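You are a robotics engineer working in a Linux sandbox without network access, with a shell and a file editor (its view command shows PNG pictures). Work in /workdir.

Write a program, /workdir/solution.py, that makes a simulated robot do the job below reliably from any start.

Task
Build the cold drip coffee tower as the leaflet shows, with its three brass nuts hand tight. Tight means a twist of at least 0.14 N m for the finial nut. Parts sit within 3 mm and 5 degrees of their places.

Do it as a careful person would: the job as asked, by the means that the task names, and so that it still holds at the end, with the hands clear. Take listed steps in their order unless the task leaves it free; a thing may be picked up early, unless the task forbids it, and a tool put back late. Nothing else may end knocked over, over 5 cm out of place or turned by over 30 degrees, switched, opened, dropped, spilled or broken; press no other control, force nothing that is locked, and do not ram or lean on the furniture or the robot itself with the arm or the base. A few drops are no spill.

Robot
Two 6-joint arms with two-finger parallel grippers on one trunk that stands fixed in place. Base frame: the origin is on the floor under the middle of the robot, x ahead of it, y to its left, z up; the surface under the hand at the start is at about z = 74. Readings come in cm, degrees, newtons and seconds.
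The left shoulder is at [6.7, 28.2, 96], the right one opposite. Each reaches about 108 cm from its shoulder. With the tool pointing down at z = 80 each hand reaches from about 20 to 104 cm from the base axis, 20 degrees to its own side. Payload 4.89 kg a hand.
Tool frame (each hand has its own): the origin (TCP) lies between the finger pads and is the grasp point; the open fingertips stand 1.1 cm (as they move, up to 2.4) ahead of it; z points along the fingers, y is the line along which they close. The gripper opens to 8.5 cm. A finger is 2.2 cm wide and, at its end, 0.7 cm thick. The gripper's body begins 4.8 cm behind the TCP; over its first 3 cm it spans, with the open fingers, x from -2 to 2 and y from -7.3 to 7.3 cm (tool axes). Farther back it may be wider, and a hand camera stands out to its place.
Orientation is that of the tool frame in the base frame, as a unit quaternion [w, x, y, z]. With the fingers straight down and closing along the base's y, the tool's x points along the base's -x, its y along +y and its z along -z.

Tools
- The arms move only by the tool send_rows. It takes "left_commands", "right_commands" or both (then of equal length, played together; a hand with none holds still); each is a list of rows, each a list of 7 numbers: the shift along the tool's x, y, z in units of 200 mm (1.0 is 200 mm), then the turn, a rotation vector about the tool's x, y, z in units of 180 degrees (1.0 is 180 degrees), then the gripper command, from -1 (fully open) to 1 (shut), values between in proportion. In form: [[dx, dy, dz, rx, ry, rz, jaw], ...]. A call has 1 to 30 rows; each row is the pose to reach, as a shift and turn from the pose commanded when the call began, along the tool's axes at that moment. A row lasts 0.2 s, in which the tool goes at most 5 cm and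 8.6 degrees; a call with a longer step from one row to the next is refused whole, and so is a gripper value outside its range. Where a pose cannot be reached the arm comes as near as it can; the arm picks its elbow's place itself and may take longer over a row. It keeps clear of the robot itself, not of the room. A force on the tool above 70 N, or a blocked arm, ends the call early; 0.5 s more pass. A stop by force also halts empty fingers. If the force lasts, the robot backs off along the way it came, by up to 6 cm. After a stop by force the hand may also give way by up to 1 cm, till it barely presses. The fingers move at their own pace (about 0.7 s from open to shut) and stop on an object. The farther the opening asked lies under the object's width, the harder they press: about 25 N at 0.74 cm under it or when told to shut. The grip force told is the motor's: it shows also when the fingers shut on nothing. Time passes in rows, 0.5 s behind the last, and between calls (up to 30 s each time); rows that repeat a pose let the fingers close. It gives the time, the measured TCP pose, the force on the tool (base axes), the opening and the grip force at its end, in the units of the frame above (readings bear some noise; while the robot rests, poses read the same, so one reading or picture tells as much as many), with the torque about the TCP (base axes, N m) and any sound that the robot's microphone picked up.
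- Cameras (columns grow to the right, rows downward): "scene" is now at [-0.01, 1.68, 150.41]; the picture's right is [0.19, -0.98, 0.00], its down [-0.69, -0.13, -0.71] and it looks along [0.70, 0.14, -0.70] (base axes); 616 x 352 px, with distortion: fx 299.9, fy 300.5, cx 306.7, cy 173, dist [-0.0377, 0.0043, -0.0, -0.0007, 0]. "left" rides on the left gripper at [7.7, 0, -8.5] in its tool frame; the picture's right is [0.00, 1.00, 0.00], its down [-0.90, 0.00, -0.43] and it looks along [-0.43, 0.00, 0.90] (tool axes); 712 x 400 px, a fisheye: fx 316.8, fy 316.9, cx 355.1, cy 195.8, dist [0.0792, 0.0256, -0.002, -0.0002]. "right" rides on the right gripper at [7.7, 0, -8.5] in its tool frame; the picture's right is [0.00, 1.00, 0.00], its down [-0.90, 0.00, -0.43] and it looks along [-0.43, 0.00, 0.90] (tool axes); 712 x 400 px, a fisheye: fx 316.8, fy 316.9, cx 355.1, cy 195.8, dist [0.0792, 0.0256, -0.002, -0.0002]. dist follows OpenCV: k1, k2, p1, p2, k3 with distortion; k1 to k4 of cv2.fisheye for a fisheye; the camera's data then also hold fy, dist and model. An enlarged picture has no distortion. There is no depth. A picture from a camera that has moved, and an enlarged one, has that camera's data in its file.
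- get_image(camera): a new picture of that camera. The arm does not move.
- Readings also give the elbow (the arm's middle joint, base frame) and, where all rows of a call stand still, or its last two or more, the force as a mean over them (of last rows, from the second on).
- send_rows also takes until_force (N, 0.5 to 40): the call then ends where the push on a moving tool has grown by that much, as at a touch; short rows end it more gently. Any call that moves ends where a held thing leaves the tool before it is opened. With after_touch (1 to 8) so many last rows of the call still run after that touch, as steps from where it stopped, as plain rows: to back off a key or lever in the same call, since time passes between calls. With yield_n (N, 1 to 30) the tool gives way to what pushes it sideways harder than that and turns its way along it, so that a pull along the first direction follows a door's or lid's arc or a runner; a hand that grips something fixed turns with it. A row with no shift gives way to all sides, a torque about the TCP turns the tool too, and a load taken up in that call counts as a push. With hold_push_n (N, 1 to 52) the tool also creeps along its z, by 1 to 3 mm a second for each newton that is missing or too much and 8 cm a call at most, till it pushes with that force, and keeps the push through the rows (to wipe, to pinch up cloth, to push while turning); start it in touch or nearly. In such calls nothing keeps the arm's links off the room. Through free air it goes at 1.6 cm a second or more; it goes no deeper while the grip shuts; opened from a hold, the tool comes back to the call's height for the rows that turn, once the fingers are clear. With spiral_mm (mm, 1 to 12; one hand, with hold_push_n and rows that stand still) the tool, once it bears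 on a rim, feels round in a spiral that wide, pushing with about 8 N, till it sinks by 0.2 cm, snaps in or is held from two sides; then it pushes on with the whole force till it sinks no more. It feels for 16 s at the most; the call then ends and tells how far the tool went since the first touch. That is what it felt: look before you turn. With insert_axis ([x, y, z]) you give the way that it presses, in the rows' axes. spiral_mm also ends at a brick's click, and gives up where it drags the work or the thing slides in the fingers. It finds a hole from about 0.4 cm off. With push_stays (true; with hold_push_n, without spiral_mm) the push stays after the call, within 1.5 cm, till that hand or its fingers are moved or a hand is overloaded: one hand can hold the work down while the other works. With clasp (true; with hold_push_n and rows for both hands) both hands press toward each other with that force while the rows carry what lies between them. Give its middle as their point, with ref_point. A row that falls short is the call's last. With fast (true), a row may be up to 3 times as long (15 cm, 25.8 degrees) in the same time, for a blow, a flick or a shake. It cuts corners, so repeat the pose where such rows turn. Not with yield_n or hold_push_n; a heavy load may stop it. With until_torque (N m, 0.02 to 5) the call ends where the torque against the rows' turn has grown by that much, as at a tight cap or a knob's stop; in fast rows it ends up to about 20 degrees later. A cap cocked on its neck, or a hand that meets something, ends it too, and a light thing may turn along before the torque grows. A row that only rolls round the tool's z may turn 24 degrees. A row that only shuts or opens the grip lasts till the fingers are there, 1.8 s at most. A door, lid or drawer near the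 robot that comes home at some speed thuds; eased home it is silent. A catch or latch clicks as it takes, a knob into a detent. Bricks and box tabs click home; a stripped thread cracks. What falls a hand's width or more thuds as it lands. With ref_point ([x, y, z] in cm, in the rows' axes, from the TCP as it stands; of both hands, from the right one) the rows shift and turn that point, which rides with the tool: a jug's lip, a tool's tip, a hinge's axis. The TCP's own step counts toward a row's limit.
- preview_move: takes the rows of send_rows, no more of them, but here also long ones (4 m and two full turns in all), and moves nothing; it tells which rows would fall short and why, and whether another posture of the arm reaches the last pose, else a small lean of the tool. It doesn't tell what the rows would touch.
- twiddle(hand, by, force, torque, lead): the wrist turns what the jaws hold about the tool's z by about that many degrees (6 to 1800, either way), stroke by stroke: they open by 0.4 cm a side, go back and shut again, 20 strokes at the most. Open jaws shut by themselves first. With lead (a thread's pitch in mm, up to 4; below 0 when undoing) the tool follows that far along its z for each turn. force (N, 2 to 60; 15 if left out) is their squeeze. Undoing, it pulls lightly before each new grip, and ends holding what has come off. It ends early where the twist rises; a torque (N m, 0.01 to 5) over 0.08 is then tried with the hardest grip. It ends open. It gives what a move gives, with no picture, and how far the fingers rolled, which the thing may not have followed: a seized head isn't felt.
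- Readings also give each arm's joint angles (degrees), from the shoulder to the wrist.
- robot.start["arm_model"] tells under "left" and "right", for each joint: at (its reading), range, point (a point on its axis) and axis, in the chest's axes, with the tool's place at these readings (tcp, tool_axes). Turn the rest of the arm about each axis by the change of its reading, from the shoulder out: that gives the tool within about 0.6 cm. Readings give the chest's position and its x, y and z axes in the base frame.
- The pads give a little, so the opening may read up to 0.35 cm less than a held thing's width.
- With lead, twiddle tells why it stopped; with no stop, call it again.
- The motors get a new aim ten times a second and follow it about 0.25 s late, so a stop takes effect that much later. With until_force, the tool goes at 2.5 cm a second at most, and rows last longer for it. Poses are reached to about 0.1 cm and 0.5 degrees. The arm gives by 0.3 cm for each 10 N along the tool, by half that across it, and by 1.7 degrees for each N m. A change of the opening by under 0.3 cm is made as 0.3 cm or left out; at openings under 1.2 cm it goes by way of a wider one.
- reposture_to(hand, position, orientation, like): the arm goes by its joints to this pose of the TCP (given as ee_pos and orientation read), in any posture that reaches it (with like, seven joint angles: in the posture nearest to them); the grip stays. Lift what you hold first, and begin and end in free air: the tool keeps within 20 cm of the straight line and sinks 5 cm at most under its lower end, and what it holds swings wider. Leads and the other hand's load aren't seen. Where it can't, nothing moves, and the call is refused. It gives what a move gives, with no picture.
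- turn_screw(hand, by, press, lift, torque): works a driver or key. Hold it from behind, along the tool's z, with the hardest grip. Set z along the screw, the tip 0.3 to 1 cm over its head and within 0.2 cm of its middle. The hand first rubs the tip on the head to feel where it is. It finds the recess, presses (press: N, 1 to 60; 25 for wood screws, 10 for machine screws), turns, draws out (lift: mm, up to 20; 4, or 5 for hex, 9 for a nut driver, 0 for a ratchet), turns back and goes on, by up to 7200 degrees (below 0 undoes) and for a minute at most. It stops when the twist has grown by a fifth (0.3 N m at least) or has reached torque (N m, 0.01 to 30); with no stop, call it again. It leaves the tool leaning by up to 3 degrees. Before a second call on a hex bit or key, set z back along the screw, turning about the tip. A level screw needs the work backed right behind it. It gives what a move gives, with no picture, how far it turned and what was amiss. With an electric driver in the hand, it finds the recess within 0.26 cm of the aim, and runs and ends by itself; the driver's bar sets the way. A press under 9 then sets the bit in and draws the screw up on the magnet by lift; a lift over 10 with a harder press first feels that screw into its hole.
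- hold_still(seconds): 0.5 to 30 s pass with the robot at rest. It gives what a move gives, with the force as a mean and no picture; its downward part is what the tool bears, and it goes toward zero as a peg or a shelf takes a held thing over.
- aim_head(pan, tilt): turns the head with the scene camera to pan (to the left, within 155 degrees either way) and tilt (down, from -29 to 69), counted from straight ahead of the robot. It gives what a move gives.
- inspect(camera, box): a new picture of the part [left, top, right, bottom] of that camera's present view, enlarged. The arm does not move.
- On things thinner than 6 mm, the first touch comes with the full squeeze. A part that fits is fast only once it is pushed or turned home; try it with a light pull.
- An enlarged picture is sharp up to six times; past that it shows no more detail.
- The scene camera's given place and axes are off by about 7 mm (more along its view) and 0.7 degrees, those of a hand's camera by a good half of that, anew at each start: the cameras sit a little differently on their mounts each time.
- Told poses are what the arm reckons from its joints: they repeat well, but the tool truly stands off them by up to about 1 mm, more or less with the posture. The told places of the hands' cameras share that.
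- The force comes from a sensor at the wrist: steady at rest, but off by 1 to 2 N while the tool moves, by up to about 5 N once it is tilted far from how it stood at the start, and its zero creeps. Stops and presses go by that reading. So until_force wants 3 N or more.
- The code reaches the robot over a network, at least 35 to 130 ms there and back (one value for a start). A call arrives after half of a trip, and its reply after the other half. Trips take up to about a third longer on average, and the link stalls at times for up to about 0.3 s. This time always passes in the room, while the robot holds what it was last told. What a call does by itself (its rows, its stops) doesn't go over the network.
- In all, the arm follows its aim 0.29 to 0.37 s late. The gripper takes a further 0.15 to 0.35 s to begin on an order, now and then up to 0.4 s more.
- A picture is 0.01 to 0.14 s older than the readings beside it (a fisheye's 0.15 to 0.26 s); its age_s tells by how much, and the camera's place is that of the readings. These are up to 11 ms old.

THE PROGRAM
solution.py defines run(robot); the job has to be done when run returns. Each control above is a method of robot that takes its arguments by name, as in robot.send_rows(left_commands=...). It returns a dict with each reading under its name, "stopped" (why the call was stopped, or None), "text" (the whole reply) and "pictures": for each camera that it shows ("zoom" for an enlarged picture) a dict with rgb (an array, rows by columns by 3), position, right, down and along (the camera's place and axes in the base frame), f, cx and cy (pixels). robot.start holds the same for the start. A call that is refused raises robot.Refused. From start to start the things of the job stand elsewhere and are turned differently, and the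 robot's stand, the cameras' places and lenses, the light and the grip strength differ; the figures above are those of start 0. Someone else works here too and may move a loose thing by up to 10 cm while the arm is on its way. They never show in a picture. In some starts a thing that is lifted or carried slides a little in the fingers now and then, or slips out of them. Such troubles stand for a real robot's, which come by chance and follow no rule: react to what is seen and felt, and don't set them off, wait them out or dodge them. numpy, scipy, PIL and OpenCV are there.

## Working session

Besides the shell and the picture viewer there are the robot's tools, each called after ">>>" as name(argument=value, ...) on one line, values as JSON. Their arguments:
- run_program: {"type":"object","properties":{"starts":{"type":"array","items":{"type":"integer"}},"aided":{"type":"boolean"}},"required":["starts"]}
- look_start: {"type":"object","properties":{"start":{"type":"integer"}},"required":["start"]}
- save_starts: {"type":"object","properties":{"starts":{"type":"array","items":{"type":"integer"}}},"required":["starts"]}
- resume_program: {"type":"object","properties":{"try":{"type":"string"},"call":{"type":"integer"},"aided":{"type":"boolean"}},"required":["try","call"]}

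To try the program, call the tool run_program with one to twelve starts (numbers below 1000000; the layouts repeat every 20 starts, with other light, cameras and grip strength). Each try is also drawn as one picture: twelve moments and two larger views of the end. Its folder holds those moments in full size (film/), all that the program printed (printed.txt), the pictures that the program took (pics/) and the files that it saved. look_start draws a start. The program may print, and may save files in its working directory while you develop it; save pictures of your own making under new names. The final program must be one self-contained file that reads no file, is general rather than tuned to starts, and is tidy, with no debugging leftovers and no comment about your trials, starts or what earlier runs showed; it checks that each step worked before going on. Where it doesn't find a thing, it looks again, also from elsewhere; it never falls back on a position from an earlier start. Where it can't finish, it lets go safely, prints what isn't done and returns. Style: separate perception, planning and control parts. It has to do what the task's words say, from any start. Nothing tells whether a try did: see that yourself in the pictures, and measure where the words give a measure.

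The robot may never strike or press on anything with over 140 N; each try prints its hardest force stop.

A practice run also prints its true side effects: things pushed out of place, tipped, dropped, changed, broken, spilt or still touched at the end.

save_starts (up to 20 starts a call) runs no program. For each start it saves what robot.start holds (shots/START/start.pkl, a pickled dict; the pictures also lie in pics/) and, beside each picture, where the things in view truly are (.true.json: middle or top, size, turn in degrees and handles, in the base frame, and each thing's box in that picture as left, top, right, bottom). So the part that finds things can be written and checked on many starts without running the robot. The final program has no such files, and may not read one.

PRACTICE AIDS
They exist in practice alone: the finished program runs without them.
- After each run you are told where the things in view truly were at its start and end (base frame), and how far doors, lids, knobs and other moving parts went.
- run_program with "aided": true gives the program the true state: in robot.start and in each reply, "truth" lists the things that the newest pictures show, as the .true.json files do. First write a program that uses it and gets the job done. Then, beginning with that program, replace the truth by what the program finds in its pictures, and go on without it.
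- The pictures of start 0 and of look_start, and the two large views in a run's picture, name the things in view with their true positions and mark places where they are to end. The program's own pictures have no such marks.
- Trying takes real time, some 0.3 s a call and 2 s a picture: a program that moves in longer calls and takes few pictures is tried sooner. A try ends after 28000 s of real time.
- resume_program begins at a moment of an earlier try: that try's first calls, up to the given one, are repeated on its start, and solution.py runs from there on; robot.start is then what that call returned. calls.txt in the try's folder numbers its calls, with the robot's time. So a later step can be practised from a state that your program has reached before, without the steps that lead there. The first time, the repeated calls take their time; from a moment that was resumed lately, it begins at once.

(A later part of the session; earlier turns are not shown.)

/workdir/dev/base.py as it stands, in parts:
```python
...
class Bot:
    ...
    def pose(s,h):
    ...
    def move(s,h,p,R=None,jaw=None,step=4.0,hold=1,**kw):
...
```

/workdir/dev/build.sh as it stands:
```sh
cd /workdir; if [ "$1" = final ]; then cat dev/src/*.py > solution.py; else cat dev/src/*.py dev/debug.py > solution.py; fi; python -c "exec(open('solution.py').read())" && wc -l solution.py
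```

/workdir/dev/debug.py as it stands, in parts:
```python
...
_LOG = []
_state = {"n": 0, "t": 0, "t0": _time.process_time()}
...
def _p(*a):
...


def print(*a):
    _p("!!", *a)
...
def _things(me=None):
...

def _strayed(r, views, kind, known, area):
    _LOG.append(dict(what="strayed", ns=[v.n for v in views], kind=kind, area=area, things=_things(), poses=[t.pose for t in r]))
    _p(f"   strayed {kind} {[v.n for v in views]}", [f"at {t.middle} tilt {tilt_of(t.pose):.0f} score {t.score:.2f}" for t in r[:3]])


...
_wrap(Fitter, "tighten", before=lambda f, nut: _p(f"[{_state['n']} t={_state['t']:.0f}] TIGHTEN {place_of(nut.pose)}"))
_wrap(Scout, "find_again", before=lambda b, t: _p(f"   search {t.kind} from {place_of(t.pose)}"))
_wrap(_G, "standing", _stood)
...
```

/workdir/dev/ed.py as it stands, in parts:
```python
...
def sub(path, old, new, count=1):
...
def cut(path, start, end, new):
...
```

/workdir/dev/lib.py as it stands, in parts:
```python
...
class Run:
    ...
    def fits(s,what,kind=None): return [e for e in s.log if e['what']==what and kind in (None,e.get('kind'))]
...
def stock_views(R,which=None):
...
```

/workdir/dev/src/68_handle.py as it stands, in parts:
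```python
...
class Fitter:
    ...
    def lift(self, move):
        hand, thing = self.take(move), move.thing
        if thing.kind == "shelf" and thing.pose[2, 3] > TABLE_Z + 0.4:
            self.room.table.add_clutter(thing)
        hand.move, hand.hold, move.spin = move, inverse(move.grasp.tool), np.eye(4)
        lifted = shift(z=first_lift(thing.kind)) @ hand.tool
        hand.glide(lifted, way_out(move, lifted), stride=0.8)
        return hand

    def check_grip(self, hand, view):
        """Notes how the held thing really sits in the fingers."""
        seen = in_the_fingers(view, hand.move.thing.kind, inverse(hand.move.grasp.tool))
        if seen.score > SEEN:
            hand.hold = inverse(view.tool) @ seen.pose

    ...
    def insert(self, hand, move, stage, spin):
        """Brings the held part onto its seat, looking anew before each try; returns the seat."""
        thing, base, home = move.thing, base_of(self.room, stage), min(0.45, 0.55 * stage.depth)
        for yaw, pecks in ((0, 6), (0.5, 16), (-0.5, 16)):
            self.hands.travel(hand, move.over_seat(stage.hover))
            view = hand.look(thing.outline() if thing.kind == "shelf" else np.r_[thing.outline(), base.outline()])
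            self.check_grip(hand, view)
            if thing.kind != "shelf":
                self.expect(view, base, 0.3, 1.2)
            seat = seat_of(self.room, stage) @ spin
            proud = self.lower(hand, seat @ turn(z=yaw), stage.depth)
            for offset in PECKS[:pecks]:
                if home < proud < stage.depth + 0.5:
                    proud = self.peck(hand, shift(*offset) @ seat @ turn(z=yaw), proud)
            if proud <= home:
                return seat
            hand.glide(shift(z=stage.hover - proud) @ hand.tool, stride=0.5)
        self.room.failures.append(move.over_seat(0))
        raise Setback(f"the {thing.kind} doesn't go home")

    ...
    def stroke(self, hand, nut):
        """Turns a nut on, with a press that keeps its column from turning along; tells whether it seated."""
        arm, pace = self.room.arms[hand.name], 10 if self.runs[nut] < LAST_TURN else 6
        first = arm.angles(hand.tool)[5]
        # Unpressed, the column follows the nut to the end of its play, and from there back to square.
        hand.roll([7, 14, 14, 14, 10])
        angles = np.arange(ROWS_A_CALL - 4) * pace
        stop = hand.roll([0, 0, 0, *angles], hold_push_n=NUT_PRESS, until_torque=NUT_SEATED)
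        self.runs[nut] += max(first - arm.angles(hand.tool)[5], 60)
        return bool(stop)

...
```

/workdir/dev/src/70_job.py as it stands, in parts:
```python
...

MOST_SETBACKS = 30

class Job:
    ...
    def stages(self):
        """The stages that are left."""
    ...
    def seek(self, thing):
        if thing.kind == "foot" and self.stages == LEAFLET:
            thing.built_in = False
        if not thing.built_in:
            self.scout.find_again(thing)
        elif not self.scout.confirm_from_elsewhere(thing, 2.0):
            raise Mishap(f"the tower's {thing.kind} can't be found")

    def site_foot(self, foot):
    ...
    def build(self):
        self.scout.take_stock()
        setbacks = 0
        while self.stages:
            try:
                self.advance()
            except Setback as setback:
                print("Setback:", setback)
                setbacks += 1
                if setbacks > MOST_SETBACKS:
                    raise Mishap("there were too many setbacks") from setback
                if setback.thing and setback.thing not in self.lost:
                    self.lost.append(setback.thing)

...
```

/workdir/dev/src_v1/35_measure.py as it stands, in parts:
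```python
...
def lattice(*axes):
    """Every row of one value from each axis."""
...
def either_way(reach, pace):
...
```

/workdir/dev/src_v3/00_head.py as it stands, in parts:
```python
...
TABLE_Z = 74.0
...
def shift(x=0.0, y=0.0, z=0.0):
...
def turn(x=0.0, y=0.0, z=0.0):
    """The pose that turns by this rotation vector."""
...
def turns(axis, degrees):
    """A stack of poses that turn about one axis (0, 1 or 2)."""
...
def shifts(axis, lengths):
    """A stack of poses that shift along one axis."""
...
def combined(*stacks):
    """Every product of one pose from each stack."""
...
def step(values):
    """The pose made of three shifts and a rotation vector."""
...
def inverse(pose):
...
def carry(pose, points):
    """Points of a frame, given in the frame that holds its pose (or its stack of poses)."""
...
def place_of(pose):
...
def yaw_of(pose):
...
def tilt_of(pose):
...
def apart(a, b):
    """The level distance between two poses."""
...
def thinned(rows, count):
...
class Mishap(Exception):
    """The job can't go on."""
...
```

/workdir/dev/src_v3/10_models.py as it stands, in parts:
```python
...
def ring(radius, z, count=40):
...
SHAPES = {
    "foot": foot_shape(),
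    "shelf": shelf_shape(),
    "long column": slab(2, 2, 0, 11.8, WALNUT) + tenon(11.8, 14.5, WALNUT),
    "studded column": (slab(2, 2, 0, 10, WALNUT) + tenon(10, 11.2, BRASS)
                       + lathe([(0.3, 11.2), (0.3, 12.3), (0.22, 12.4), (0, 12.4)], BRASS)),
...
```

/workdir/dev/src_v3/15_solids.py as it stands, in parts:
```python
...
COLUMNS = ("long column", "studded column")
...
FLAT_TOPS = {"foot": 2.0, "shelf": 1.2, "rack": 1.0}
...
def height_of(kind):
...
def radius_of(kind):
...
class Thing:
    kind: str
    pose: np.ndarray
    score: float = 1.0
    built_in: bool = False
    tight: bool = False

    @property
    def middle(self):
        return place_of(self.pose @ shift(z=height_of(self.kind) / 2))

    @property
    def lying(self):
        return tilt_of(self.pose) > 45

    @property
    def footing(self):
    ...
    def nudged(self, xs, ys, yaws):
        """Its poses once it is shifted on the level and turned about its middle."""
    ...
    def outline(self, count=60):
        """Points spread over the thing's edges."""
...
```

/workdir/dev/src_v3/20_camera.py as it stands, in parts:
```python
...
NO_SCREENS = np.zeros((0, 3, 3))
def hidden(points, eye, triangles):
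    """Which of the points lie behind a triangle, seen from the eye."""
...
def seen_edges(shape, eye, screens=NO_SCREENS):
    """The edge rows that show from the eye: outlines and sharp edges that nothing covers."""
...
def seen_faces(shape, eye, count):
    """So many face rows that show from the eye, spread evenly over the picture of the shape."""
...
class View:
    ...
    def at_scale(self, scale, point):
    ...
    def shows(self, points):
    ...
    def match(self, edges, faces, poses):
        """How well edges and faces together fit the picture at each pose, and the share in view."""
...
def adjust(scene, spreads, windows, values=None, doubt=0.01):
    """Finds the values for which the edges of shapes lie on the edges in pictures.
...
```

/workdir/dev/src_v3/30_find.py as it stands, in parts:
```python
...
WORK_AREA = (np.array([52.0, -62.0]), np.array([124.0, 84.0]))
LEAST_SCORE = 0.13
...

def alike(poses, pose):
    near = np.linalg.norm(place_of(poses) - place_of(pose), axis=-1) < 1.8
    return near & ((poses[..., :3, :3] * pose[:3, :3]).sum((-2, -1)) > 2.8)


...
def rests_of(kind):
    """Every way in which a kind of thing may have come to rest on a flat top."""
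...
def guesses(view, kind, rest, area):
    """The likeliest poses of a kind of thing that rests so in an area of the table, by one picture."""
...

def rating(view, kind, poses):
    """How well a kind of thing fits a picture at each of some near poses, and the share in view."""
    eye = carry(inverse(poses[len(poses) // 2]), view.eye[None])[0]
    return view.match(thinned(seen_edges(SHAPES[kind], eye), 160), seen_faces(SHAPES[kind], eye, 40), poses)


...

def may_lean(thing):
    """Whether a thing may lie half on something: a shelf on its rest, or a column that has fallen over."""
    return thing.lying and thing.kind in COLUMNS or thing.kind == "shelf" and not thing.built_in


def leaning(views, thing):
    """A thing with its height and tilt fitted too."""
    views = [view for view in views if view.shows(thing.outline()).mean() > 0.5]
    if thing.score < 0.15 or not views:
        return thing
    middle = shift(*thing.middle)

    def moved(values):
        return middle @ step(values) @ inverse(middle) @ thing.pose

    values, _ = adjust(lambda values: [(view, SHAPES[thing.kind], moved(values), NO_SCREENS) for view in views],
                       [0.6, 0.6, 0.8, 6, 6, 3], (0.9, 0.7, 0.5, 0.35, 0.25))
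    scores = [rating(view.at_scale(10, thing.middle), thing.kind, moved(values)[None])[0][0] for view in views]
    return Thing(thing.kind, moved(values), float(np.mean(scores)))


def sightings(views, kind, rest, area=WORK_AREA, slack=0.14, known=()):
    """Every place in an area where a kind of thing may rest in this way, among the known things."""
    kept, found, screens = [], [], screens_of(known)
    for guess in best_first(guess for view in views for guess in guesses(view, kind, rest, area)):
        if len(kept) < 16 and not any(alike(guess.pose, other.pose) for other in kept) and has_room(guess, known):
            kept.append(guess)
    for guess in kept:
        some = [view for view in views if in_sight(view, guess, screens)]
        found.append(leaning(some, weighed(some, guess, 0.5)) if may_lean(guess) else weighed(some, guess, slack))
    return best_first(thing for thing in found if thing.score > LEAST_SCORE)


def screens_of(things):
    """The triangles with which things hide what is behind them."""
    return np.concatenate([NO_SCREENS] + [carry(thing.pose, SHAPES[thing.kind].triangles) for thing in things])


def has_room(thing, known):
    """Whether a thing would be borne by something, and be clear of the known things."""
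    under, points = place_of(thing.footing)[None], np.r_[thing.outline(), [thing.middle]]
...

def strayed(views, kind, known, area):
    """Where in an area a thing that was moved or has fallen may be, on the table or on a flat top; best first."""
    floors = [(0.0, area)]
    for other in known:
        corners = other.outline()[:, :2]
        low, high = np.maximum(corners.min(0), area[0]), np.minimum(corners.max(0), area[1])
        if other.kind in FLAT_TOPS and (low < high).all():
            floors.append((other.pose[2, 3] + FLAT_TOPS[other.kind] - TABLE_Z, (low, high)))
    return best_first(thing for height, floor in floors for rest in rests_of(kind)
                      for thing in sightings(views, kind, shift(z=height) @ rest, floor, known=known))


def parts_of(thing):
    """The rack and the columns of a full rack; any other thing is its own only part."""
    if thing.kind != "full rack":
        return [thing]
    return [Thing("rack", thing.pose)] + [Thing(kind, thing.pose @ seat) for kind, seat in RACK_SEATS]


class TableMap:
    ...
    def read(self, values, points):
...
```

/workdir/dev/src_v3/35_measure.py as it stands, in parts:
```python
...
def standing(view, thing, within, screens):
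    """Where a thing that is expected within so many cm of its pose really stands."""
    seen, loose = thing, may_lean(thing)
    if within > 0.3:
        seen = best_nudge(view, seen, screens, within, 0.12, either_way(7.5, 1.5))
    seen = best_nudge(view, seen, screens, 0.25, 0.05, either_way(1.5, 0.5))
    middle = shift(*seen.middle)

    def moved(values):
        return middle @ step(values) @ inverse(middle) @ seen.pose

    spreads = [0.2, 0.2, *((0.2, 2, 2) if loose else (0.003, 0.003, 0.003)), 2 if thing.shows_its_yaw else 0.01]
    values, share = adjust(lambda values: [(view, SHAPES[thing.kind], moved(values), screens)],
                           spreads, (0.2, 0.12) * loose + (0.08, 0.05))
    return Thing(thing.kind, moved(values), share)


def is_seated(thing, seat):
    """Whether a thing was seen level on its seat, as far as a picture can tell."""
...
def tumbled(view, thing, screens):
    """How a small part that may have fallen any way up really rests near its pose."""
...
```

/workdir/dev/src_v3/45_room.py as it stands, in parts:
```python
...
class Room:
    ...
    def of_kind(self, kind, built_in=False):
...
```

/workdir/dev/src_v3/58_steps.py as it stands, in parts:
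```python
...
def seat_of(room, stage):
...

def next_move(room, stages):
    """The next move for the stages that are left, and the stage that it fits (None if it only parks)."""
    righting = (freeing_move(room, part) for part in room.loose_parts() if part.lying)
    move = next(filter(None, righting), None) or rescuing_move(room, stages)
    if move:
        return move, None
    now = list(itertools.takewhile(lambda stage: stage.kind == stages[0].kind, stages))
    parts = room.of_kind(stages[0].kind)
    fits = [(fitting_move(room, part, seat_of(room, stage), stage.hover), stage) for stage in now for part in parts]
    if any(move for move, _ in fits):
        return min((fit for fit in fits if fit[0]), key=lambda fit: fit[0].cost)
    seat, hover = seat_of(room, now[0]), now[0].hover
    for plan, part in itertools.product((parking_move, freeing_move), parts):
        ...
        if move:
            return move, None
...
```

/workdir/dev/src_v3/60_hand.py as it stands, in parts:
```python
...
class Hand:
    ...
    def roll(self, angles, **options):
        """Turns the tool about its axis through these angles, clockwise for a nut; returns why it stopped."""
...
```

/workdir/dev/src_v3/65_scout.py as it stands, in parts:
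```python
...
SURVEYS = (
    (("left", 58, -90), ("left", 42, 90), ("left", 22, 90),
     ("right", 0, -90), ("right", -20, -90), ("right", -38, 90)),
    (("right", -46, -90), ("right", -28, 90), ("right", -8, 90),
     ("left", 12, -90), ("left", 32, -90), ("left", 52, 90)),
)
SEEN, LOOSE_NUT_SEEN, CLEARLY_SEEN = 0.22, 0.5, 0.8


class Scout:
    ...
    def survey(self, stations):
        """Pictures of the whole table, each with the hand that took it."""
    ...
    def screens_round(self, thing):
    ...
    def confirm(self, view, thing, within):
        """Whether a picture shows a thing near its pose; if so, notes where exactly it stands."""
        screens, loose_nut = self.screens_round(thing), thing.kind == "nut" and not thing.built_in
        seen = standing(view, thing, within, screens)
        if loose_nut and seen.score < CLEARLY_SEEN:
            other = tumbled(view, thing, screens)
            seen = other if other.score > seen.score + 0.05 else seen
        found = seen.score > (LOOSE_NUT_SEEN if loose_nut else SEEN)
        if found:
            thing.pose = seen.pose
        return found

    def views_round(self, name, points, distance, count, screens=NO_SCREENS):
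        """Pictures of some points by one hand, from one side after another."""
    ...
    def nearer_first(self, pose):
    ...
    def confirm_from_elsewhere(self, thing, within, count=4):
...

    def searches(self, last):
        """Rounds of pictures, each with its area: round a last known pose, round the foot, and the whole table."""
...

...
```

```bash
cd /workdir; cp -r dev/src dev/src_v4a; python - <<'E'
exec(open('/workdir/dev/ed.py').read())
sub('15_solids.py','''    tight: bool = False

''','''    tight: bool = False
    leans: bool = False

''')
cut('30_find.py','def may_lean(thing):','def screens_of(things):','''def may_lean(thing):
    """Whether a thing may lie half on something, as a shelf does on its rest."""
    return thing.leans or thing.lying and thing.kind in COLUMNS or thing.kind == "shelf" and not thing.built_in


def leaning(views, thing):
    """A thing with its height and tilt fitted too."""
    views = [view for view in views if view.shows(thing.outline()).mean() > 0.5]
    if thing.score < 0.1 or not views:
        return thing
    middle = shift(*thing.middle)

    def moved(values):
        return middle @ step(values) @ inverse(middle) @ thing.pose

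    windows = np.array([0.9, 0.7, 0.5, 0.35, 0.25]) * min(1, radius_of(thing.kind) * height_of(thing.kind) / 12) ** 0.5
    values, _ = adjust(lambda values: [(view, SHAPES[thing.kind], moved(values), NO_SCREENS) for view in views],
                       [0.6, 0.6, 0.8, 6, 6, 3], windows / (1 + thing.leans))
    return weighed(views, replace(thing, pose=moved(values)), 0, 0)


def tipped(views, guess):
    """The pose near a guess, at any height and tipped any way, that fits the pictures best."""
    size = max(radius_of(guess.kind), height_of(guess.kind) / 2)
    pace, middle = 0.15 + 0.04 * size, shift(*guess.middle)
    x, y, z = lattice(*[either_way(4 * pace, pace)] * 2, pace * np.arange(-2, 9)).T
    tips = [turn(*tip) for angle in np.arange(1, 5) * min(10, 50 / size) for tip in ring(angle, 0, 12)]
    found = []
    for tip in combined(np.array([np.eye(4)] + tips), turns(2, either_way(5 * guess.shows_its_yaw, 5))):
        poses = shifts(0, x) @ shifts(1, y) @ shifts(2, z) @ middle @ tip @ inverse(middle) @ guess.pose
        scores = sum(rating(view.at_scale(2 / pace, guess.middle), guess.kind, poses, 60)[0] for view in views)
        found.append(Thing(guess.kind, poses[scores.argmax()], scores.max() / len(views), leans=True))
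    return best_first(leaning(views, thing) for thing in best_first(found)[:3])[0]


def look_alikes(rack):
    """The poses that a full rack is easily taken for: one seat along, or the other way round."""
    poses = combined(rack.pose[None], shifts(0, np.array([-5.2, 0, 5.2])), turns(2, np.array([0, 180])))
    return [replace(rack, pose=pose) for pose in poses]


def sightings(views, kind, rest, area=WORK_AREA, slack=0.14, screens=NO_SCREENS, allowed=lambda guess: True):
    """Every place in an area where a kind of thing may rest in this way; best first."""
    def judged(guess):
        some = showing(views, guess, screens)
        return leaning(some, weighed(some, guess, 0.5)) if may_lean(guess) else weighed(some, guess, slack)

    kept = []
    for guess in best_first(guess for view in views for guess in guesses(view, kind, rest, area)):
        if len(kept) < 16 and not any(alike(guess.pose, other.pose) for other in kept) and allowed(guess):
            kept.append(guess)
    found = best_first(map(judged, kept))
    if kind == "full rack":
        found = best_first(judged(guess) for rack in found[:3] for guess in look_alikes(rack))
    return [thing for thing in found if thing.score > LEAST_SCORE]


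''')
cut('30_find.py','def rating(view, kind, poses):','def may_lean(thing):','''def rating(view, kind, poses, count=160):
    """How well a kind of thing fits a picture at each of some near poses, and the share in view."""
    shape, eye = SHAPES[kind], carry(inverse(poses[len(poses) // 2]), view.eye[None])[0]
    return view.match(thinned(seen_edges(shape, eye), count), seen_faces(shape, eye, count // 4), poses)


def showing(views, thing, screens):
    """The pictures that show enough of a thing."""
    points = carry(thing.pose, thinned(SHAPES[thing.kind].faces, 20)[:, :3])
    return [view for view in views if (view.shows(points) & ~hidden(points, view.eye, screens)).mean() > 0.4]


def weighed(views, guess, slack, reach=1.0):
    """The best pose within reach of a guess by pictures that show it, each allowed to be off by the slack."""
    offsets, width = either_way(reach, 0.14), 2 * round(slack / 0.14) + 1
    poses = guess.nudged(*lattice(offsets, offsets, either_way(4 * reach * guess.shows_its_yaw, 2)).T)
    scores, weights = np.zeros(len(poses)), 0.1
    for view in views:
        score, in_view = rating(view.at_scale(10, guess.middle), guess.kind, poses)
        slackened = cv2.dilate(score.reshape(len(offsets), len(offsets), -1), np.ones((width, width)))
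        scores += in_view.mean() ** 2 * (0.8 * slackened.ravel() + 0.2 * score)
        weights += in_view.mean() ** 2
    return replace(guess, pose=poses[scores.argmax()], score=scores.max() / weights)


''')
cut('30_find.py','def strayed(views, kind, known, area):','def parts_of(thing):','''def strayed(views, kind, known, area, perches):
    """Where in an area a thing that was moved or has fallen may be; best first.

    It may rest on the table, on a flat top or near one of some perches, and it may lean on something.
    """
    floors, screens, found = [(0.0, area)], screens_of(known), []
    for other in known:
        corners = other.outline()[:, :2]
        low, high = np.maximum(corners.min(0), area[0]), np.minimum(corners.max(0), area[1])
        if other.kind in FLAT_TOPS and (low < high).all():
            floors.append((other.pose[2, 3] + FLAT_TOPS[other.kind] - TABLE_Z, (low, high)))
    for (height, floor), rest in itertools.product(floors, rests_of(kind)):
        found += sightings(views, kind, shift(z=height) @ rest, floor, screens=screens,
                           allowed=lambda guess: has_room(guess, known))
    for perch in perches:
        floor = perch[:2, 3] - 0.8 * radius_of(kind), perch[:2, 3] + 0.8 * radius_of(kind)
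        found += sightings(views, kind, shift(z=perch[2, 3] - TABLE_Z), floor, screens=screens)
    for guess in best_first(found)[:4]:
        thing = tipped(showing(views, guess, screens), guess)
        found.append(replace(thing, score=0.87 * thing.score))
    return best_first(found)


''')
sub('35_measure.py','''    return Thing(thing.kind, moved(values), share)


def is_seated''','''    return replace(thing, pose=moved(values), score=share)


def is_seated''')
sub('65_scout.py','''SEEN, LOOSE_NUT_SEEN, CLEARLY_SEEN = 0.22, 0.5, 0.8
''','''# The share of a thing's edges that a close picture has to show: the foot is dark and the glass is faint.
SEEN, CLEARLY_SEEN, GLIMPSED = 0.48, 0.8, 0.22
FAINTLY_SEEN = {"foot": GLIMPSED, "water glass": 0.3}
''')
sub('65_scout.py','''        screens, loose_nut = self.screens_round(thing), thing.kind == "nut" and not thing.built_in
        seen = standing(view, thing, within, screens)
        if loose_nut and seen.score < CLEARLY_SEEN:
            other = tumbled(view, thing, screens)
            seen = other if other.score > seen.score + 0.05 else seen
        found = seen.score > (LOOSE_NUT_SEEN if loose_nut else SEEN)
''','''        screens = self.screens_round(thing)
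        seen = standing(view, thing, within, screens)
        if thing.kind == "nut" and not thing.built_in and seen.score < CLEARLY_SEEN:
            other = tumbled(view, thing, screens)
            seen = other if other.score > seen.score + 0.05 else seen
        found = seen.score > FAINTLY_SEEN.get(thing.kind, SEEN)
''')
cut('65_scout.py','    def searches(self, last):',None,'''    def searches(self, last, perches):
        """Rounds of pictures, each with its area: under a last known pose, round the foot, and the whole table."""
        feet = [thing.pose for thing in self.room.things if thing.kind == "foot"]
        spots = [(np.r_[last[:2, 3], perch[2, 3]], 13, 32) for perch in perches[:1]]
        for place, radius, distance in spots + [(np.r_[pose[:2, 3], TABLE_Z], 20, 40) for pose in [last, *feet]]:
            views = []
            for name in self.nearer_first(shift(*place)):
                views += self.views_round(name, place + ring(radius, 0), distance, 3)
                yield views, (place[:2] - 22, place[:2] + 22)
                if len(views) >= 3 and radius < 20:
                    break
        for stations in SURVEYS:
            yield [view for _, view in self.survey(stations)], WORK_AREA

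    def find_again(self, thing, perches):
        """Looks for a thing that was moved or has fallen, and checks each likely place from near by."""
        others = [other for other in self.room.things if other is not thing]
        self.room.things, checked = others, []
        for views, area in self.searches(thing.pose, perches):
            for guess in strayed(views, thing.kind, others, area, perches)[:3]:
                if not any(alike(guess.pose, pose) for pose in checked):
                    checked.append(guess.pose)
                    thing.pose, thing.leans, self.room.things = guess.pose, guess.leans, others + [thing]
                    if self.confirm_from_elsewhere(thing, 1.0, 2):
                        return
                    self.room.things = others
        raise Mishap(f"the {thing.kind} can't be found")
''') if False else None
E
cat dev/ed.py
```

```text
import os
os.chdir('/workdir/dev/src')
def sub(path, old, new, count=1):
    s=open(path).read()
    assert s.count(old)>=1, (path, old[:60])
    open(path,'w').write(s.replace(old,new,count))
def cut(path, start, end, new):
    s=open(path).read()
    i=s.index(start); j=s.index(end,i) if end else len(s)
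    open(path,'w').write(s[:i]+new+s[j:])
```

```bash
cd /workdir; python - <<'E'
exec(open('/workdir/dev/ed.py').read())
cut('65_scout.py','    def searches(self, last):',None,'''    def searches(self, last, perches):
        """Rounds of pictures, each with its area: under a last known pose, round the foot, and the whole table."""
        feet = [thing.pose for thing in self.room.things if thing.kind == "foot"]
        spots = [(np.r_[last[:2, 3], perch[2, 3]], 13, 32) for perch in perches[:1]]
        for place, radius, distance in spots + [(np.r_[pose[:2, 3], TABLE_Z], 20, 40) for pose in (last, *feet)]:
            views = []
            for name in self.nearer_first(shift(*place)):
                views += self.views_round(name, place + ring(radius, 0), distance, 3)
                yield views, (place[:2] - 22, place[:2] + 22)
        for stations in SURVEYS:
            yield [view for _, view in self.survey(stations)], WORK_AREA

    def find_again(self, thing, perches):
        """Looks for a thing that was moved or has fallen, and checks each likely place from near by."""
        others = [other for other in self.room.things if other is not thing]
        self.room.things, checked = others, []
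        for views, area in self.searches(thing.pose, perches):
            for guess in strayed(views, thing.kind, others, area, perches)[:3]:
                if not any(alike(guess.pose, pose, 0.4, 6) for pose in checked):
                    checked.append(guess.pose)
                    thing.pose, thing.leans, self.room.things = guess.pose, guess.leans, others + [thing]
                    if self.confirm_from_elsewhere(thing, 1.0, 2):
                        return
                    self.room.things = others
        raise Mishap(f"the {thing.kind} can't be found")
''')
sub('30_find.py','''def alike(poses, pose):
    near = np.linalg.norm(place_of(poses) - place_of(pose), axis=-1) < 1.8
    return near & ((poses[..., :3, :3] * pose[:3, :3]).sum((-2, -1)) > 2.8)
''','''def alike(poses, pose, distance=1.8, angle=26):
    near = np.linalg.norm(place_of(poses) - place_of(pose), axis=-1) < distance
    return near & ((poses[..., :3, :3] * pose[:3, :3]).sum((-2, -1)) > 1 + 2 * math.cos(math.radians(angle)))
''')
sub('68_handle.py','''        hand.move, hand.hold, move.spin = move, inverse(move.grasp.tool), np.eye(4)
''','''        hand.move, hand.hold, move.spin, thing.leans = move, inverse(move.grasp.tool), np.eye(4), False
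''')
sub('68_handle.py','''        if seen.score > SEEN:
            hand.hold''','''        if seen.score > GLIMPSED:
            hand.hold''')
sub('68_handle.py','''            if proud <= home:
''','''            if -0.9 < proud <= home:
''')
sub('68_handle.py','''        # Unpressed, the column follows the nut to the end of its play, and from there back to square.
        hand.roll([7, 14, 14, 14, 10])
''','''        # Unpressed, the columns follow the nut within their play. The lower one is set back once, as it will
        # creep on; the upper one is taken to the front of its play each time, and from there back to square.
        hand.roll(([] if self.runs[nut] else [-7, -15, -15, -15, -4]) + [7, 14, 14, 14, 10])
''')
sub('58_steps.py','''def next_move(room, stages):''','''def due(stages):
    """The stages that may be done next, in any order."""
    return list(itertools.takewhile(lambda stage: stage.kind == stages[0].kind, stages))


def perches_under(room, stages, thing):
    """The seats, and the rims over them, on which a part may have landed that slipped at its pose."""
    near = [stage for stage in due(stages) if stage.kind == thing.kind and apart(seat_of(room, stage), thing.pose) < 9]
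    return [shift(z=height) @ seat_of(room, stage) for stage in near for height in (0, stage.depth)]


def next_move(room, stages):''')
sub('58_steps.py','''    now = list(itertools.takewhile(lambda stage: stage.kind == stages[0].kind, stages))
    parts = room.of_kind(stages[0].kind)
''','''    now, parts = due(stages), room.of_kind(stages[0].kind)
''')
sub('70_job.py','''        if not thing.built_in:
            self.scout.find_again(thing)
        elif not self.scout.confirm_from_elsewhere(thing, 2.0):
            raise Mishap(f"the tower's {thing.kind} can't be found")
''','''        if thing.built_in:
            if not self.scout.confirm_from_elsewhere(thing, 2.0):
                raise Mishap(f"the tower's {thing.kind} can't be found")
            return
        self.scout.find_again(thing, perches_under(self.room, self.stages, thing))
        for stage in due(self.stages):
            seat = seat_of(self.room, stage)
            # A nut that has dropped onto its stud stays there: a pull on it would lift its column.
            if thing.kind == stage.kind == "nut" and np.linalg.norm(place_of(thing.pose - seat)) < 0.6:
                thing.pose, thing.leans, thing.built_in, self.stage_of[thing] = seat, False, True, stage
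''')
sub('70_job.py','MOST_SETBACKS = 30','MOST_REPEATS = 6')
sub('70_job.py','''        setbacks = 0
''','''        setbacks = Counter()
''')
sub('70_job.py','''                setbacks += 1
                if setbacks > MOST_SETBACKS:
                    raise Mishap("there were too many setbacks") from setback
''','''                setbacks[str(setback)] += 1
                if setbacks[str(setback)] > MOST_REPEATS:
                    raise Mishap("the same setback comes again and again") from setback
''')
os.chdir('/workdir/dev')
sub('debug.py','''def _strayed(r, views, kind, known, area):
    _LOG.append(dict(what="strayed", ns=[v.n for v in views], kind=kind, area=area, things=_things(), poses=[t.pose for t in r]))
    _p(f"   strayed {kind} {[v.n for v in views]}", [f"at {t.middle} tilt {tilt_of(t.pose):.0f} score {t.score:.2f}" for t in r[:3]])''','''def _strayed(r, views, kind, known, area, perches):
    _LOG.append(dict(what="strayed", ns=[v.n for v in views], kind=kind, area=area, things=_things(), poses=[t.pose for t in r], perches=perches))
    _p(f"   strayed {kind} {[v.n for v in views]} cpu={_time.process_time() - _state['t0']:.0f}", [f"at {t.middle} tilt {tilt_of(t.pose):.0f}{'~' * t.leans} score {t.score:.2f}" for t in r[:3]])''')
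sub('debug.py','before=lambda b, t: _p(f"   search','before=lambda b, t, *a: _p(f"   search')
E
cat > /tmp/a.py <<'E'
exec(open('/workdir/dev/lib.py').read())
R=Run(29,33); vs=stock_views(R)[:6]
t0=time.time(); print([(place_of(t.pose),yaw_of(t.pose),t.score) for t in sightings(vs,'full rack',np.eye(4))[:3]],time.time()-t0)
R=Run(29,37); e=R.fits('strayed')[1]
known=[Thing(k,p,built_in=b) for k,p,b,_ in e['things']]
foot=[t for t in known if t.kind=='foot'][0]
seat=foot.pose@shift(z=13.8)
t0=time.time()
for t in strayed([R.view(n) for n in e['ns']],'shelf',known,e['area'],[seat,shift(z=2.7)@seat])[:6]: print(place_of(t.pose),tilt_of(t.pose),yaw_of(t.pose),t.score,t.leans)
print(time.time()-t0, place_of(seat), yaw_of(seat))
E
python /tmp/a.py
```

```text
[(array([82.5 , -9.16, 74.  ]), -82.00000000000001, np.float64(0.36945771689857715)), (array([82.494, -9.281, 74.   ]), -81.00000000000001, np.float64(0.3683155735982077)), (array([82.544, -9.189, 74.   ]), -82.00000000000003, np.float64(0.3585355568113207))] 3.18986177444458
[73.722  0.037 90.538] 0.07482113085161844 -48.41314335557742 0.6196976475468804 False
[73.72   0.035 90.537] 0.08803751659046216 -48.411925780074405 0.5388460911503481 True
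[73.72   0.035 90.537] 0.09975911296777697 -48.41267315152543 0.5385100472668694 True
[76.041  2.095 90.542] 0.06098122524915286 131.59070455349047 0.49172332761282544 False
[76.041  2.096 90.542] 0.04276107220401004 131.58616249903986 0.42837630222693723 True
[72.922  0.894 90.634] 0.786100181899653 -48.22678784988356 0.2943082484678529 False
12.259950876235962 [73.862  0.76  87.802] -48.87121022405789
```

```bash
cd /workdir; ls; ls dev dev/src; wc -l dev/src/*.py; cat dev/build.sh; awk 'length>120{print FILENAME": "FNR}' dev/src/*.py
```

```text
dev
pics
runs
shots
solution.py
start0
dev:
base.py
brief.sh
build.sh
cal1.npy
debug.py
dimfit.py
e1.py
ed.py
evcal.py
evheld.py
fitround.py
lib.py
maps.pkl
meas.py
mkresume.py
mont.py
show.py
simall.sh
simplan.py
src
src_v1
src_v2
src_v3
src_v4a
stock.pkl
summ.py
survey_mounts.pkl

dev/src:
00_head.py
10_models.py
15_solids.py
20_camera.py
30_find.py
35_measure.py
40_arm.py
45_room.py
50_grasp.py
55_tow.py
58_steps.py
60_hand.py
65_scout.py
68_handle.py
70_job.py
   151 dev/src/00_head.py
   186 dev/src/10_models.py
   101 dev/src/15_solids.py
   253 dev/src/20_camera.py
   265 dev/src/30_find.py
    95 dev/src/35_measure.py
    78 dev/src/40_arm.py
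   120 dev/src/45_room.py
   276 dev/src/50_grasp.py
    97 dev/src/55_tow.py
    91 dev/src/58_steps.py
   156 dev/src/60_hand.py
   128 dev/src/65_scout.py
   194 dev/src/68_handle.py
   112 dev/src/70_job.py
  2303 total
cd /workdir; if [ "$1" = final ]; then cat dev/src/*.py > solution.py; else cat dev/src/*.py dev/debug.py > solution.py; fi; python -c "exec(open('solution.py').read())" && wc -l solution.py
```

```bash
cd /workdir/dev/src; cat 00_head.py 10_models.py
```

```text
"""Builds the cold drip coffee tower in the order of its leaflet.

Parts of this file: geometry, part models, perception, planning, control, the job.
Lengths are in cm, angles in degrees, and a pose is a 4 x 4 matrix in the base frame.
"""
import copy
import itertools
import math
from collections import Counter
from dataclasses import dataclass, replace
from functools import cached_property

import cv2
import numpy as np
from scipy.integrate import cumulative_trapezoid
from scipy.optimize import linear_sum_assignment
from scipy.spatial.transform import Rotation

# ======================================================================================
# Geometry
# ======================================================================================

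HANDS = ("left", "right")
TABLE_Z = 74.0
UP = np.array([0.0, 0.0, 1.0])


def shift(x=0.0, y=0.0, z=0.0):
    pose = np.eye(4)
    pose[:3, 3] = x, y, z
    return pose


def turn(x=0.0, y=0.0, z=0.0):
    """The pose that turns by this rotation vector."""
    pose = np.eye(4)
    pose[:3, :3] = cv2.Rodrigues(np.radians([x, y, z]))[0]
    return pose


def turns(axis, degrees):
    """A stack of poses that turn about one axis (0, 1 or 2)."""
    angles = np.radians(degrees)
    poses = np.zeros(np.shape(angles) + (4, 4)) + np.eye(4)
    i, j = (axis + 1) % 3, (axis + 2) % 3
    poses[..., i, i] = poses[..., j, j] = np.cos(angles)
    poses[..., j, i], poses[..., i, j] = np.sin(angles), -np.sin(angles)
    return poses


def shifts(axis, lengths):
    """A stack of poses that shift along one axis."""
    poses = np.zeros(np.shape(lengths) + (4, 4)) + np.eye(4)
    poses[..., axis, 3] = lengths
    return poses


def combined(*stacks):
    """Every product of one pose from each stack."""
    poses = np.eye(4)[None]
    for stack in stacks:
        poses = (poses[:, None] @ stack).reshape(-1, 4, 4)
    return poses


def step(values):
    """The pose made of three shifts and a rotation vector."""
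    return shift(*values[:3]) @ turn(*values[3:])


def step_values(pose):
    return np.r_[pose[:3, 3], Rotation.from_matrix(pose[:3, :3]).as_rotvec(degrees=True)]


def between(a, b, share):
    return a @ step(share * step_values(inverse(a) @ b))


def inverse(pose):
    return np.linalg.inv(pose)


def carry(pose, points):
    """Points of a frame, given in the frame that holds its pose (or its stack of poses)."""
    return points @ np.swapaxes(pose[..., :3, :3], -1, -2) + pose[..., None, :3, 3]


def place_of(pose):
    return pose[..., :3, 3]


def yaw_of(pose):
    return math.degrees(math.atan2(pose[1, 0], pose[0, 0]))


def tilt_of(pose):
    return math.degrees(math.acos(np.clip(pose[2, 2], -1, 1)))


def angle_between(a, b):
    return float(np.linalg.norm(step_values(inverse(a) @ b)[3:]))


def level(pose):
    """The upright pose at the same place and yaw."""
    return shift(*place_of(pose)) @ turn(z=yaw_of(pose))


def apart(a, b):
    """The level distance between two poses."""
    return float(np.linalg.norm(a[:2, 3] - b[:2, 3]))


def unit(vectors):
    return vectors / np.maximum(np.linalg.norm(vectors, axis=-1, keepdims=True), 1e-9)


def thinned(rows, count):
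    return rows[np.linspace(0, len(rows) - 1, min(count, len(rows))).astype(int)]


def lattice(*axes):
    """Every row of one value from each axis."""
    return np.stack(np.meshgrid(*axes, indexing="ij"), -1).reshape(-1, len(axes))


def from_to(first, last):
    return np.linspace(first, last, abs(last - first) + 1).round().astype(int)


def either_way(reach, pace):
    return np.arange(-round(reach / pace), round(reach / pace) + 1) * pace


def pointing_down(yaw=0.0, pitch=0.0):
    """Tool turn: fingers down, leaning by pitch toward the heading yaw, camera behind them."""
    return turn(z=yaw) @ turn(y=180 - pitch)


class Mishap(Exception):
    """The job can't go on."""


class Setback(Exception):
    """A step didn't go as planned, but may be planned anew once the thing concerned is found."""

    def __init__(self, what, thing=None):
        super().__init__(what)
        self.thing = thing


# ======================================================================================
# Part models
# ======================================================================================

TABLE, BLACK, WALNUT, BEECH, BRASS, AMBER, GLASS, STEEL, CHINA = range(9)


class Shape:
    """What a camera can see of a solid: points on its edges and faces, and its triangles.

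    An edge row holds a point, the edge's direction, the normals of its two faces and
    whether it is sharp. A face row holds a point, its normal, its material and its area.
    """

    def __init__(self, edges=(), faces=(), triangles=()):
        self.edges = np.array(edges, float).reshape(-1, 13)
        self.faces = np.array(faces, float).reshape(-1, 8)
        self.triangles = np.array(triangles, float).reshape(-1, 3, 3)

    def __add__(self, other):
        return Shape(np.r_[self.edges, other.edges], np.r_[self.faces, other.faces],
                     np.r_[self.triangles, other.triangles])

    def at(self, pose):
        edges, faces, rot = self.edges.copy(), self.faces.copy(), pose[:3, :3]
        edges[:, :12] = (edges[:, :12].reshape(-1, 3) @ rot.T).reshape(-1, 12)
        faces[:, :6] = (faces[:, :6].reshape(-1, 3) @ rot.T).reshape(-1, 6)
        edges[:, :3] += place_of(pose)
        faces[:, :3] += place_of(pose)
        return Shape(edges, faces, carry(pose, self.triangles))


def spread(a, b, spacing):
    count = max(1, round(np.linalg.norm(b - a) / spacing))
    return [a + (b - a) * (k + 0.5) / count for k in range(count)]


def edge_rows(a, b, first, second, sharp=True, spacing=0.3):
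    return [np.r_[point, unit(b - a), first, second, sharp] for point in spread(a, b, spacing)]


def swept(rings, material, smooth):
    """The skin over a stack of closed rings of corners, listed from the underside on."""
    edges, faces, triangles, see_through = [], [], [], material in (GLASS, AMBER)
    lower, upper = rings[:-1], rings[1:]
    lower_next, upper_next = np.roll(lower, -1, 1), np.roll(upper, -1, 1)
    normals = unit(np.cross(upper_next - lower, upper - lower_next))
    for i, j in np.ndindex(normals.shape[:2]):
        a, b, c, d, normal = lower[i, j], lower_next[i, j], upper_next[i, j], upper[i, j], normals[i, j]
        if i and j % max(1, round(0.2 / max(np.linalg.norm(b - a), 0.02))) == 0:
            before = -normal if see_through else normals[i - 1, j]
            edges += edge_rows(a, b, before, normal, before @ normal < 0.95)
        if abs(normal[2]) < 0.95:
            edges += edge_rows(a, d, normals[i, j - 1], normal, not smooth)
        if not see_through:
            triangles += [(a, b, c), (a, c, d)]
        if not smooth or j % 2:
            lines = spread(np.r_[a, b], np.r_[d, c], 1.0)
            for line in lines:
                points = spread(line[:3], line[3:], 0.8)
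                area = np.linalg.norm(line[3:] - line[:3]) * np.linalg.norm(d - a) * (1 + smooth)
                faces += [np.r_[p, normal, material, area / len(lines) / len(points)] for p in points]
    return Shape(edges, faces, triangles)


def ring(radius, z, count=40):
    angles = np.linspace(0, 2 * np.pi, count, endpoint=False)
    return np.c_[radius * np.cos(angles), radius * np.sin(angles), np.full(count, z)]


def lathe(profile, material):
    """A round body from its outline of (radius, height) corners."""
    return swept(np.array([ring(radius, z) for radius, z in profile]), material, True)


def block(width, depth, profile, material):
    """A square-cornered body from its outline of (inset, height) corners, closed at both ends."""
    signs = np.array([[1, -1], [1, 1], [-1, 1], [-1, -1]])
    halves = [(0, 0, profile[0][1])] + [(width / 2 - e, depth / 2 - e, z) for e, z in profile]
    halves.append((0, 0, profile[-1][1]))
    rings = [np.c_[signs * (x, y), np.full(4, z)] for x, y, z in halves]
    return swept(np.array(rings), material, False)


def slab(width, depth, low, high, material):
    return block(width, depth, [(0, low), (0, high)], material)


def drawn(corners, normals):
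    """A closed line on a surface: the rim of a hole, a groove, the edge of a mesh."""
    return Shape([row for a, b, normal in zip(corners, np.roll(corners, -1, 0), normals)
                  for row in edge_rows(a, b, normal, normal)])


def circle(radius, z, on_top=True):
    return drawn(ring(radius, z), [UP] * 40 if on_top else ring(1, 0))


def rectangle(x0, y0, x1, y1, z=0.0):
    return drawn(np.array([(x0, y0, z), (x1, y0, z), (x1, y1, z), (x0, y1, z)]), [UP] * 4)


def tenon(low, high, material):
    return block(1.0, 1.0, [(0, low), (0, high - 0.25), (0.11, high)], material)


def total(shapes):
    return sum(shapes, Shape())


# The foot and the shelves have their origin on the tower's axis; the columns stand round it.
POSTS = [shift(0, 6.25), shift(-5.41, -3.125), shift(5.41, -3.125)]
FOOT_MIDDLE, SHELF_MIDDLE = shift(y=0.98), shift(y=1.55)
RACK_SEATS = [("long column" if y > 0 else "studded column", shift(x, y, 1.0))
              for y in (3.0, -3.0) for x in (-5.2, 0.0, 5.2)]


def foot_shape():
    arc = [(0.19 * (1 - math.sin(a)), 0.19 * (1 - math.cos(a))) for a in np.radians(np.arange(0, 91, 15))]
    outline = [(inset, 0.42 + rise) for inset, rise in arc] + [(inset, 2 - rise) for inset, rise in arc[::-1]]
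    corners = np.array([(7.96, -7.26, 1.94), (7.96, 7.26, 1.94), (-7.96, 7.26, 1.94), (-7.96, -7.26, 1.94)])
    plate = (block(16, 14.6, outline, BLACK) + drawn(corners, ring(1, 0, 4) - 0.1 * UP)).at(FOOT_MIDDLE)
    rim = lathe([(4.19, 2), (4.18, 2), (4.18, 2.42), (4.1, 2.5), (3.94, 2.3), (3.94, 2), (3.93, 2)], BRASS)
    return plate + rim + total(tenon(2, 3.5, BRASS).at(post) for post in POSTS)


def shelf_shape():
    shape = slab(14.4, 13, 0, 1.2, WALNUT).at(SHELF_MIDDLE)
    shape.faces = shape.faces[np.hypot(shape.faces[:, 0], shape.faces[:, 1]) > 2.3]
    return shape + circle(2.07, 1.2) + total(rectangle(-0.59, -0.59, 0.59, 0.59, 1.2).at(post) for post in POSTS)


SHAPES = {
    "foot": foot_shape(),
    "shelf": shelf_shape(),
    "long column": slab(2, 2, 0, 11.8, WALNUT) + tenon(11.8, 14.5, WALNUT),
    "studded column": (slab(2, 2, 0, 10, WALNUT) + tenon(10, 11.2, BRASS)
                       + lathe([(0.3, 11.2), (0.3, 12.3), (0.22, 12.4), (0, 12.4)], BRASS)),
    "carafe": (lathe([(0, 0), (3.8, 0.05), (3.8, 3), (2.38, 5.95)], GLASS)
               + lathe([(2.38, 7.3), (2.38, 7.95), (2.05, 7.95), (2.05, 7.3)], GLASS)
               + lathe([(2.38, 5.95), (2.6, 5.95), (2.6, 7.3), (2.38, 7.3), (2.38, 5.95)], BEECH)),
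    "funnel": lathe([(0, 0), (1.85, 0), (1.97, 0.12), (1.97, 0.9), (2.7, 0.9), (2.7, 2), (2.4, 2),
                     (0.5, 0.9), (0.5, 0)], CHINA),
    "filter holder": lathe([(0, 0), (1.82, 0), (1.97, 0.15), (1.97, 1.5), (3, 1.55), (3, 3.08), (2.77, 3.1),
                            (2.65, 2.98), (2.65, 1.9), (0.4, 1.9), (0.3, 1.4)], BLACK) + circle(3.01, 1.9, False),
    "filter disc": lathe([(0, 0), (2.47, 0), (2.57, 0.1), (2.57, 0.3), (2.47, 0.4), (0.6, 0.4), (0.6, 2.1),
                          (0.5, 2.2), (0, 2.2)], STEEL) + circle(2.2, 0.4),
    "barrel": lathe([(2.3, 0), (2.6, 0), (2.6, 5.78), (2.3, 5.78), (2.3, 0), (2.6, 0)], AMBER),
    "spreader": lathe([(0, 0), (2.1, 0), (2.2, 0.1), (2.2, 0.7), (2.7, 0.75), (2.7, 1.68), (2.48, 1.7),
                       (2.4, 1.62), (2.4, 1), (0.5, 1), (0.4, 0.6)], STEEL) + circle(2.71, 1, False),
    "nut": (lathe([(0, 0), (1.08, 0.02), (1.08, 1.4), (1.06, 1.7), (1, 1.9), (0.695, 2.38), (0, 2.6)], BRASS)
            + circle(1.095, 1.4, False)),
    "valve": lathe([(0, 0), (1.82, 0), (1.97, 0.15), (1.97, 1.4), (2.5, 1.45), (2.5, 1.78), (2.25, 1.8),
                    (2.25, 3.38), (2, 3.4), (1.89, 3.3), (1.89, 1.8), (0.3, 1.8), (0.2, 1.4)], BRASS),
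    "water glass": lathe([(0, 0), (1.78, 0), (1.78, 1.8), (2.95, 2.95), (2.95, 9), (2.64, 9), (2.64, 2.95)], GLASS),
    "lid": (lathe([(0, 0), (2.4, 0), (2.52, 0.12), (2.52, 0.8), (2.85, 0.8), (2.95, 0.9), (2.95, 1.3),
                   (2.85, 1.4), (0, 1.4)], WALNUT) + lathe([(0.8, 1.4), (0.8, 2.6), (0.6, 2.8), (0, 2.8)], BRASS)),
}
SHAPES["rack"] = slab(15.6, 11, 0, 1, BEECH)
SHAPES["full rack"] = SHAPES["rack"] + total(SHAPES[kind].at(seat) for kind, seat in RACK_SEATS)


CAMERA_PLACE = np.array([7.7, 0.0, -8.5])
WIDE_OPEN = 8.5


def finger_reach(opening):
    """How far the fingertips stand ahead of the TCP."""
    return float(np.interp(opening, [2.0, 3.4, 5.3, 6.5, 8.5], [2.45, 2.4, 2.1, 1.9, 1.1]))


def finger_spheres(opening):
    """Spheres (x, y, z, radius) that fill the finger on the tool's +y side and its links."""
    pad, tip = opening / 2, finger_reach(opening)
    end = [(x, pad + 0.38, tip - 0.38, 0.38) for x in (-0.72, 0, 0.72)]
    shaft = [(x, pad + 0.7, tip - back, 0.72) for x in (-0.5, 0.5) for back in (1.2, 1.9, 2.6, 3.3)]
    links = np.linspace((0, pad + 1.6, tip - 5.2, 1.6), (0, 5.2, -7.8, 2.0), 4)
    return np.array(end + shaft + list(links))


def hand_spheres(opening):
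    """Spheres that fill the gripper, its camera and its mount, in the tool's frame."""
    finger = finger_spheres(opening)
    body = [(0, -2, -6.8, 2.1), (0, 2, -6.8, 2.1), (-3.6, 0, -10, 2.2), (5, 0, -11, 1.8), (8.1, 0, -9.8, 2.2),
            (0, 0, -12.5, 4.3), (0, 0, -16.5, 4.3), (0, 0, -20.5, 4.5)]
    return np.r_[finger, finger * (1, -1, 1, 1), body]
```

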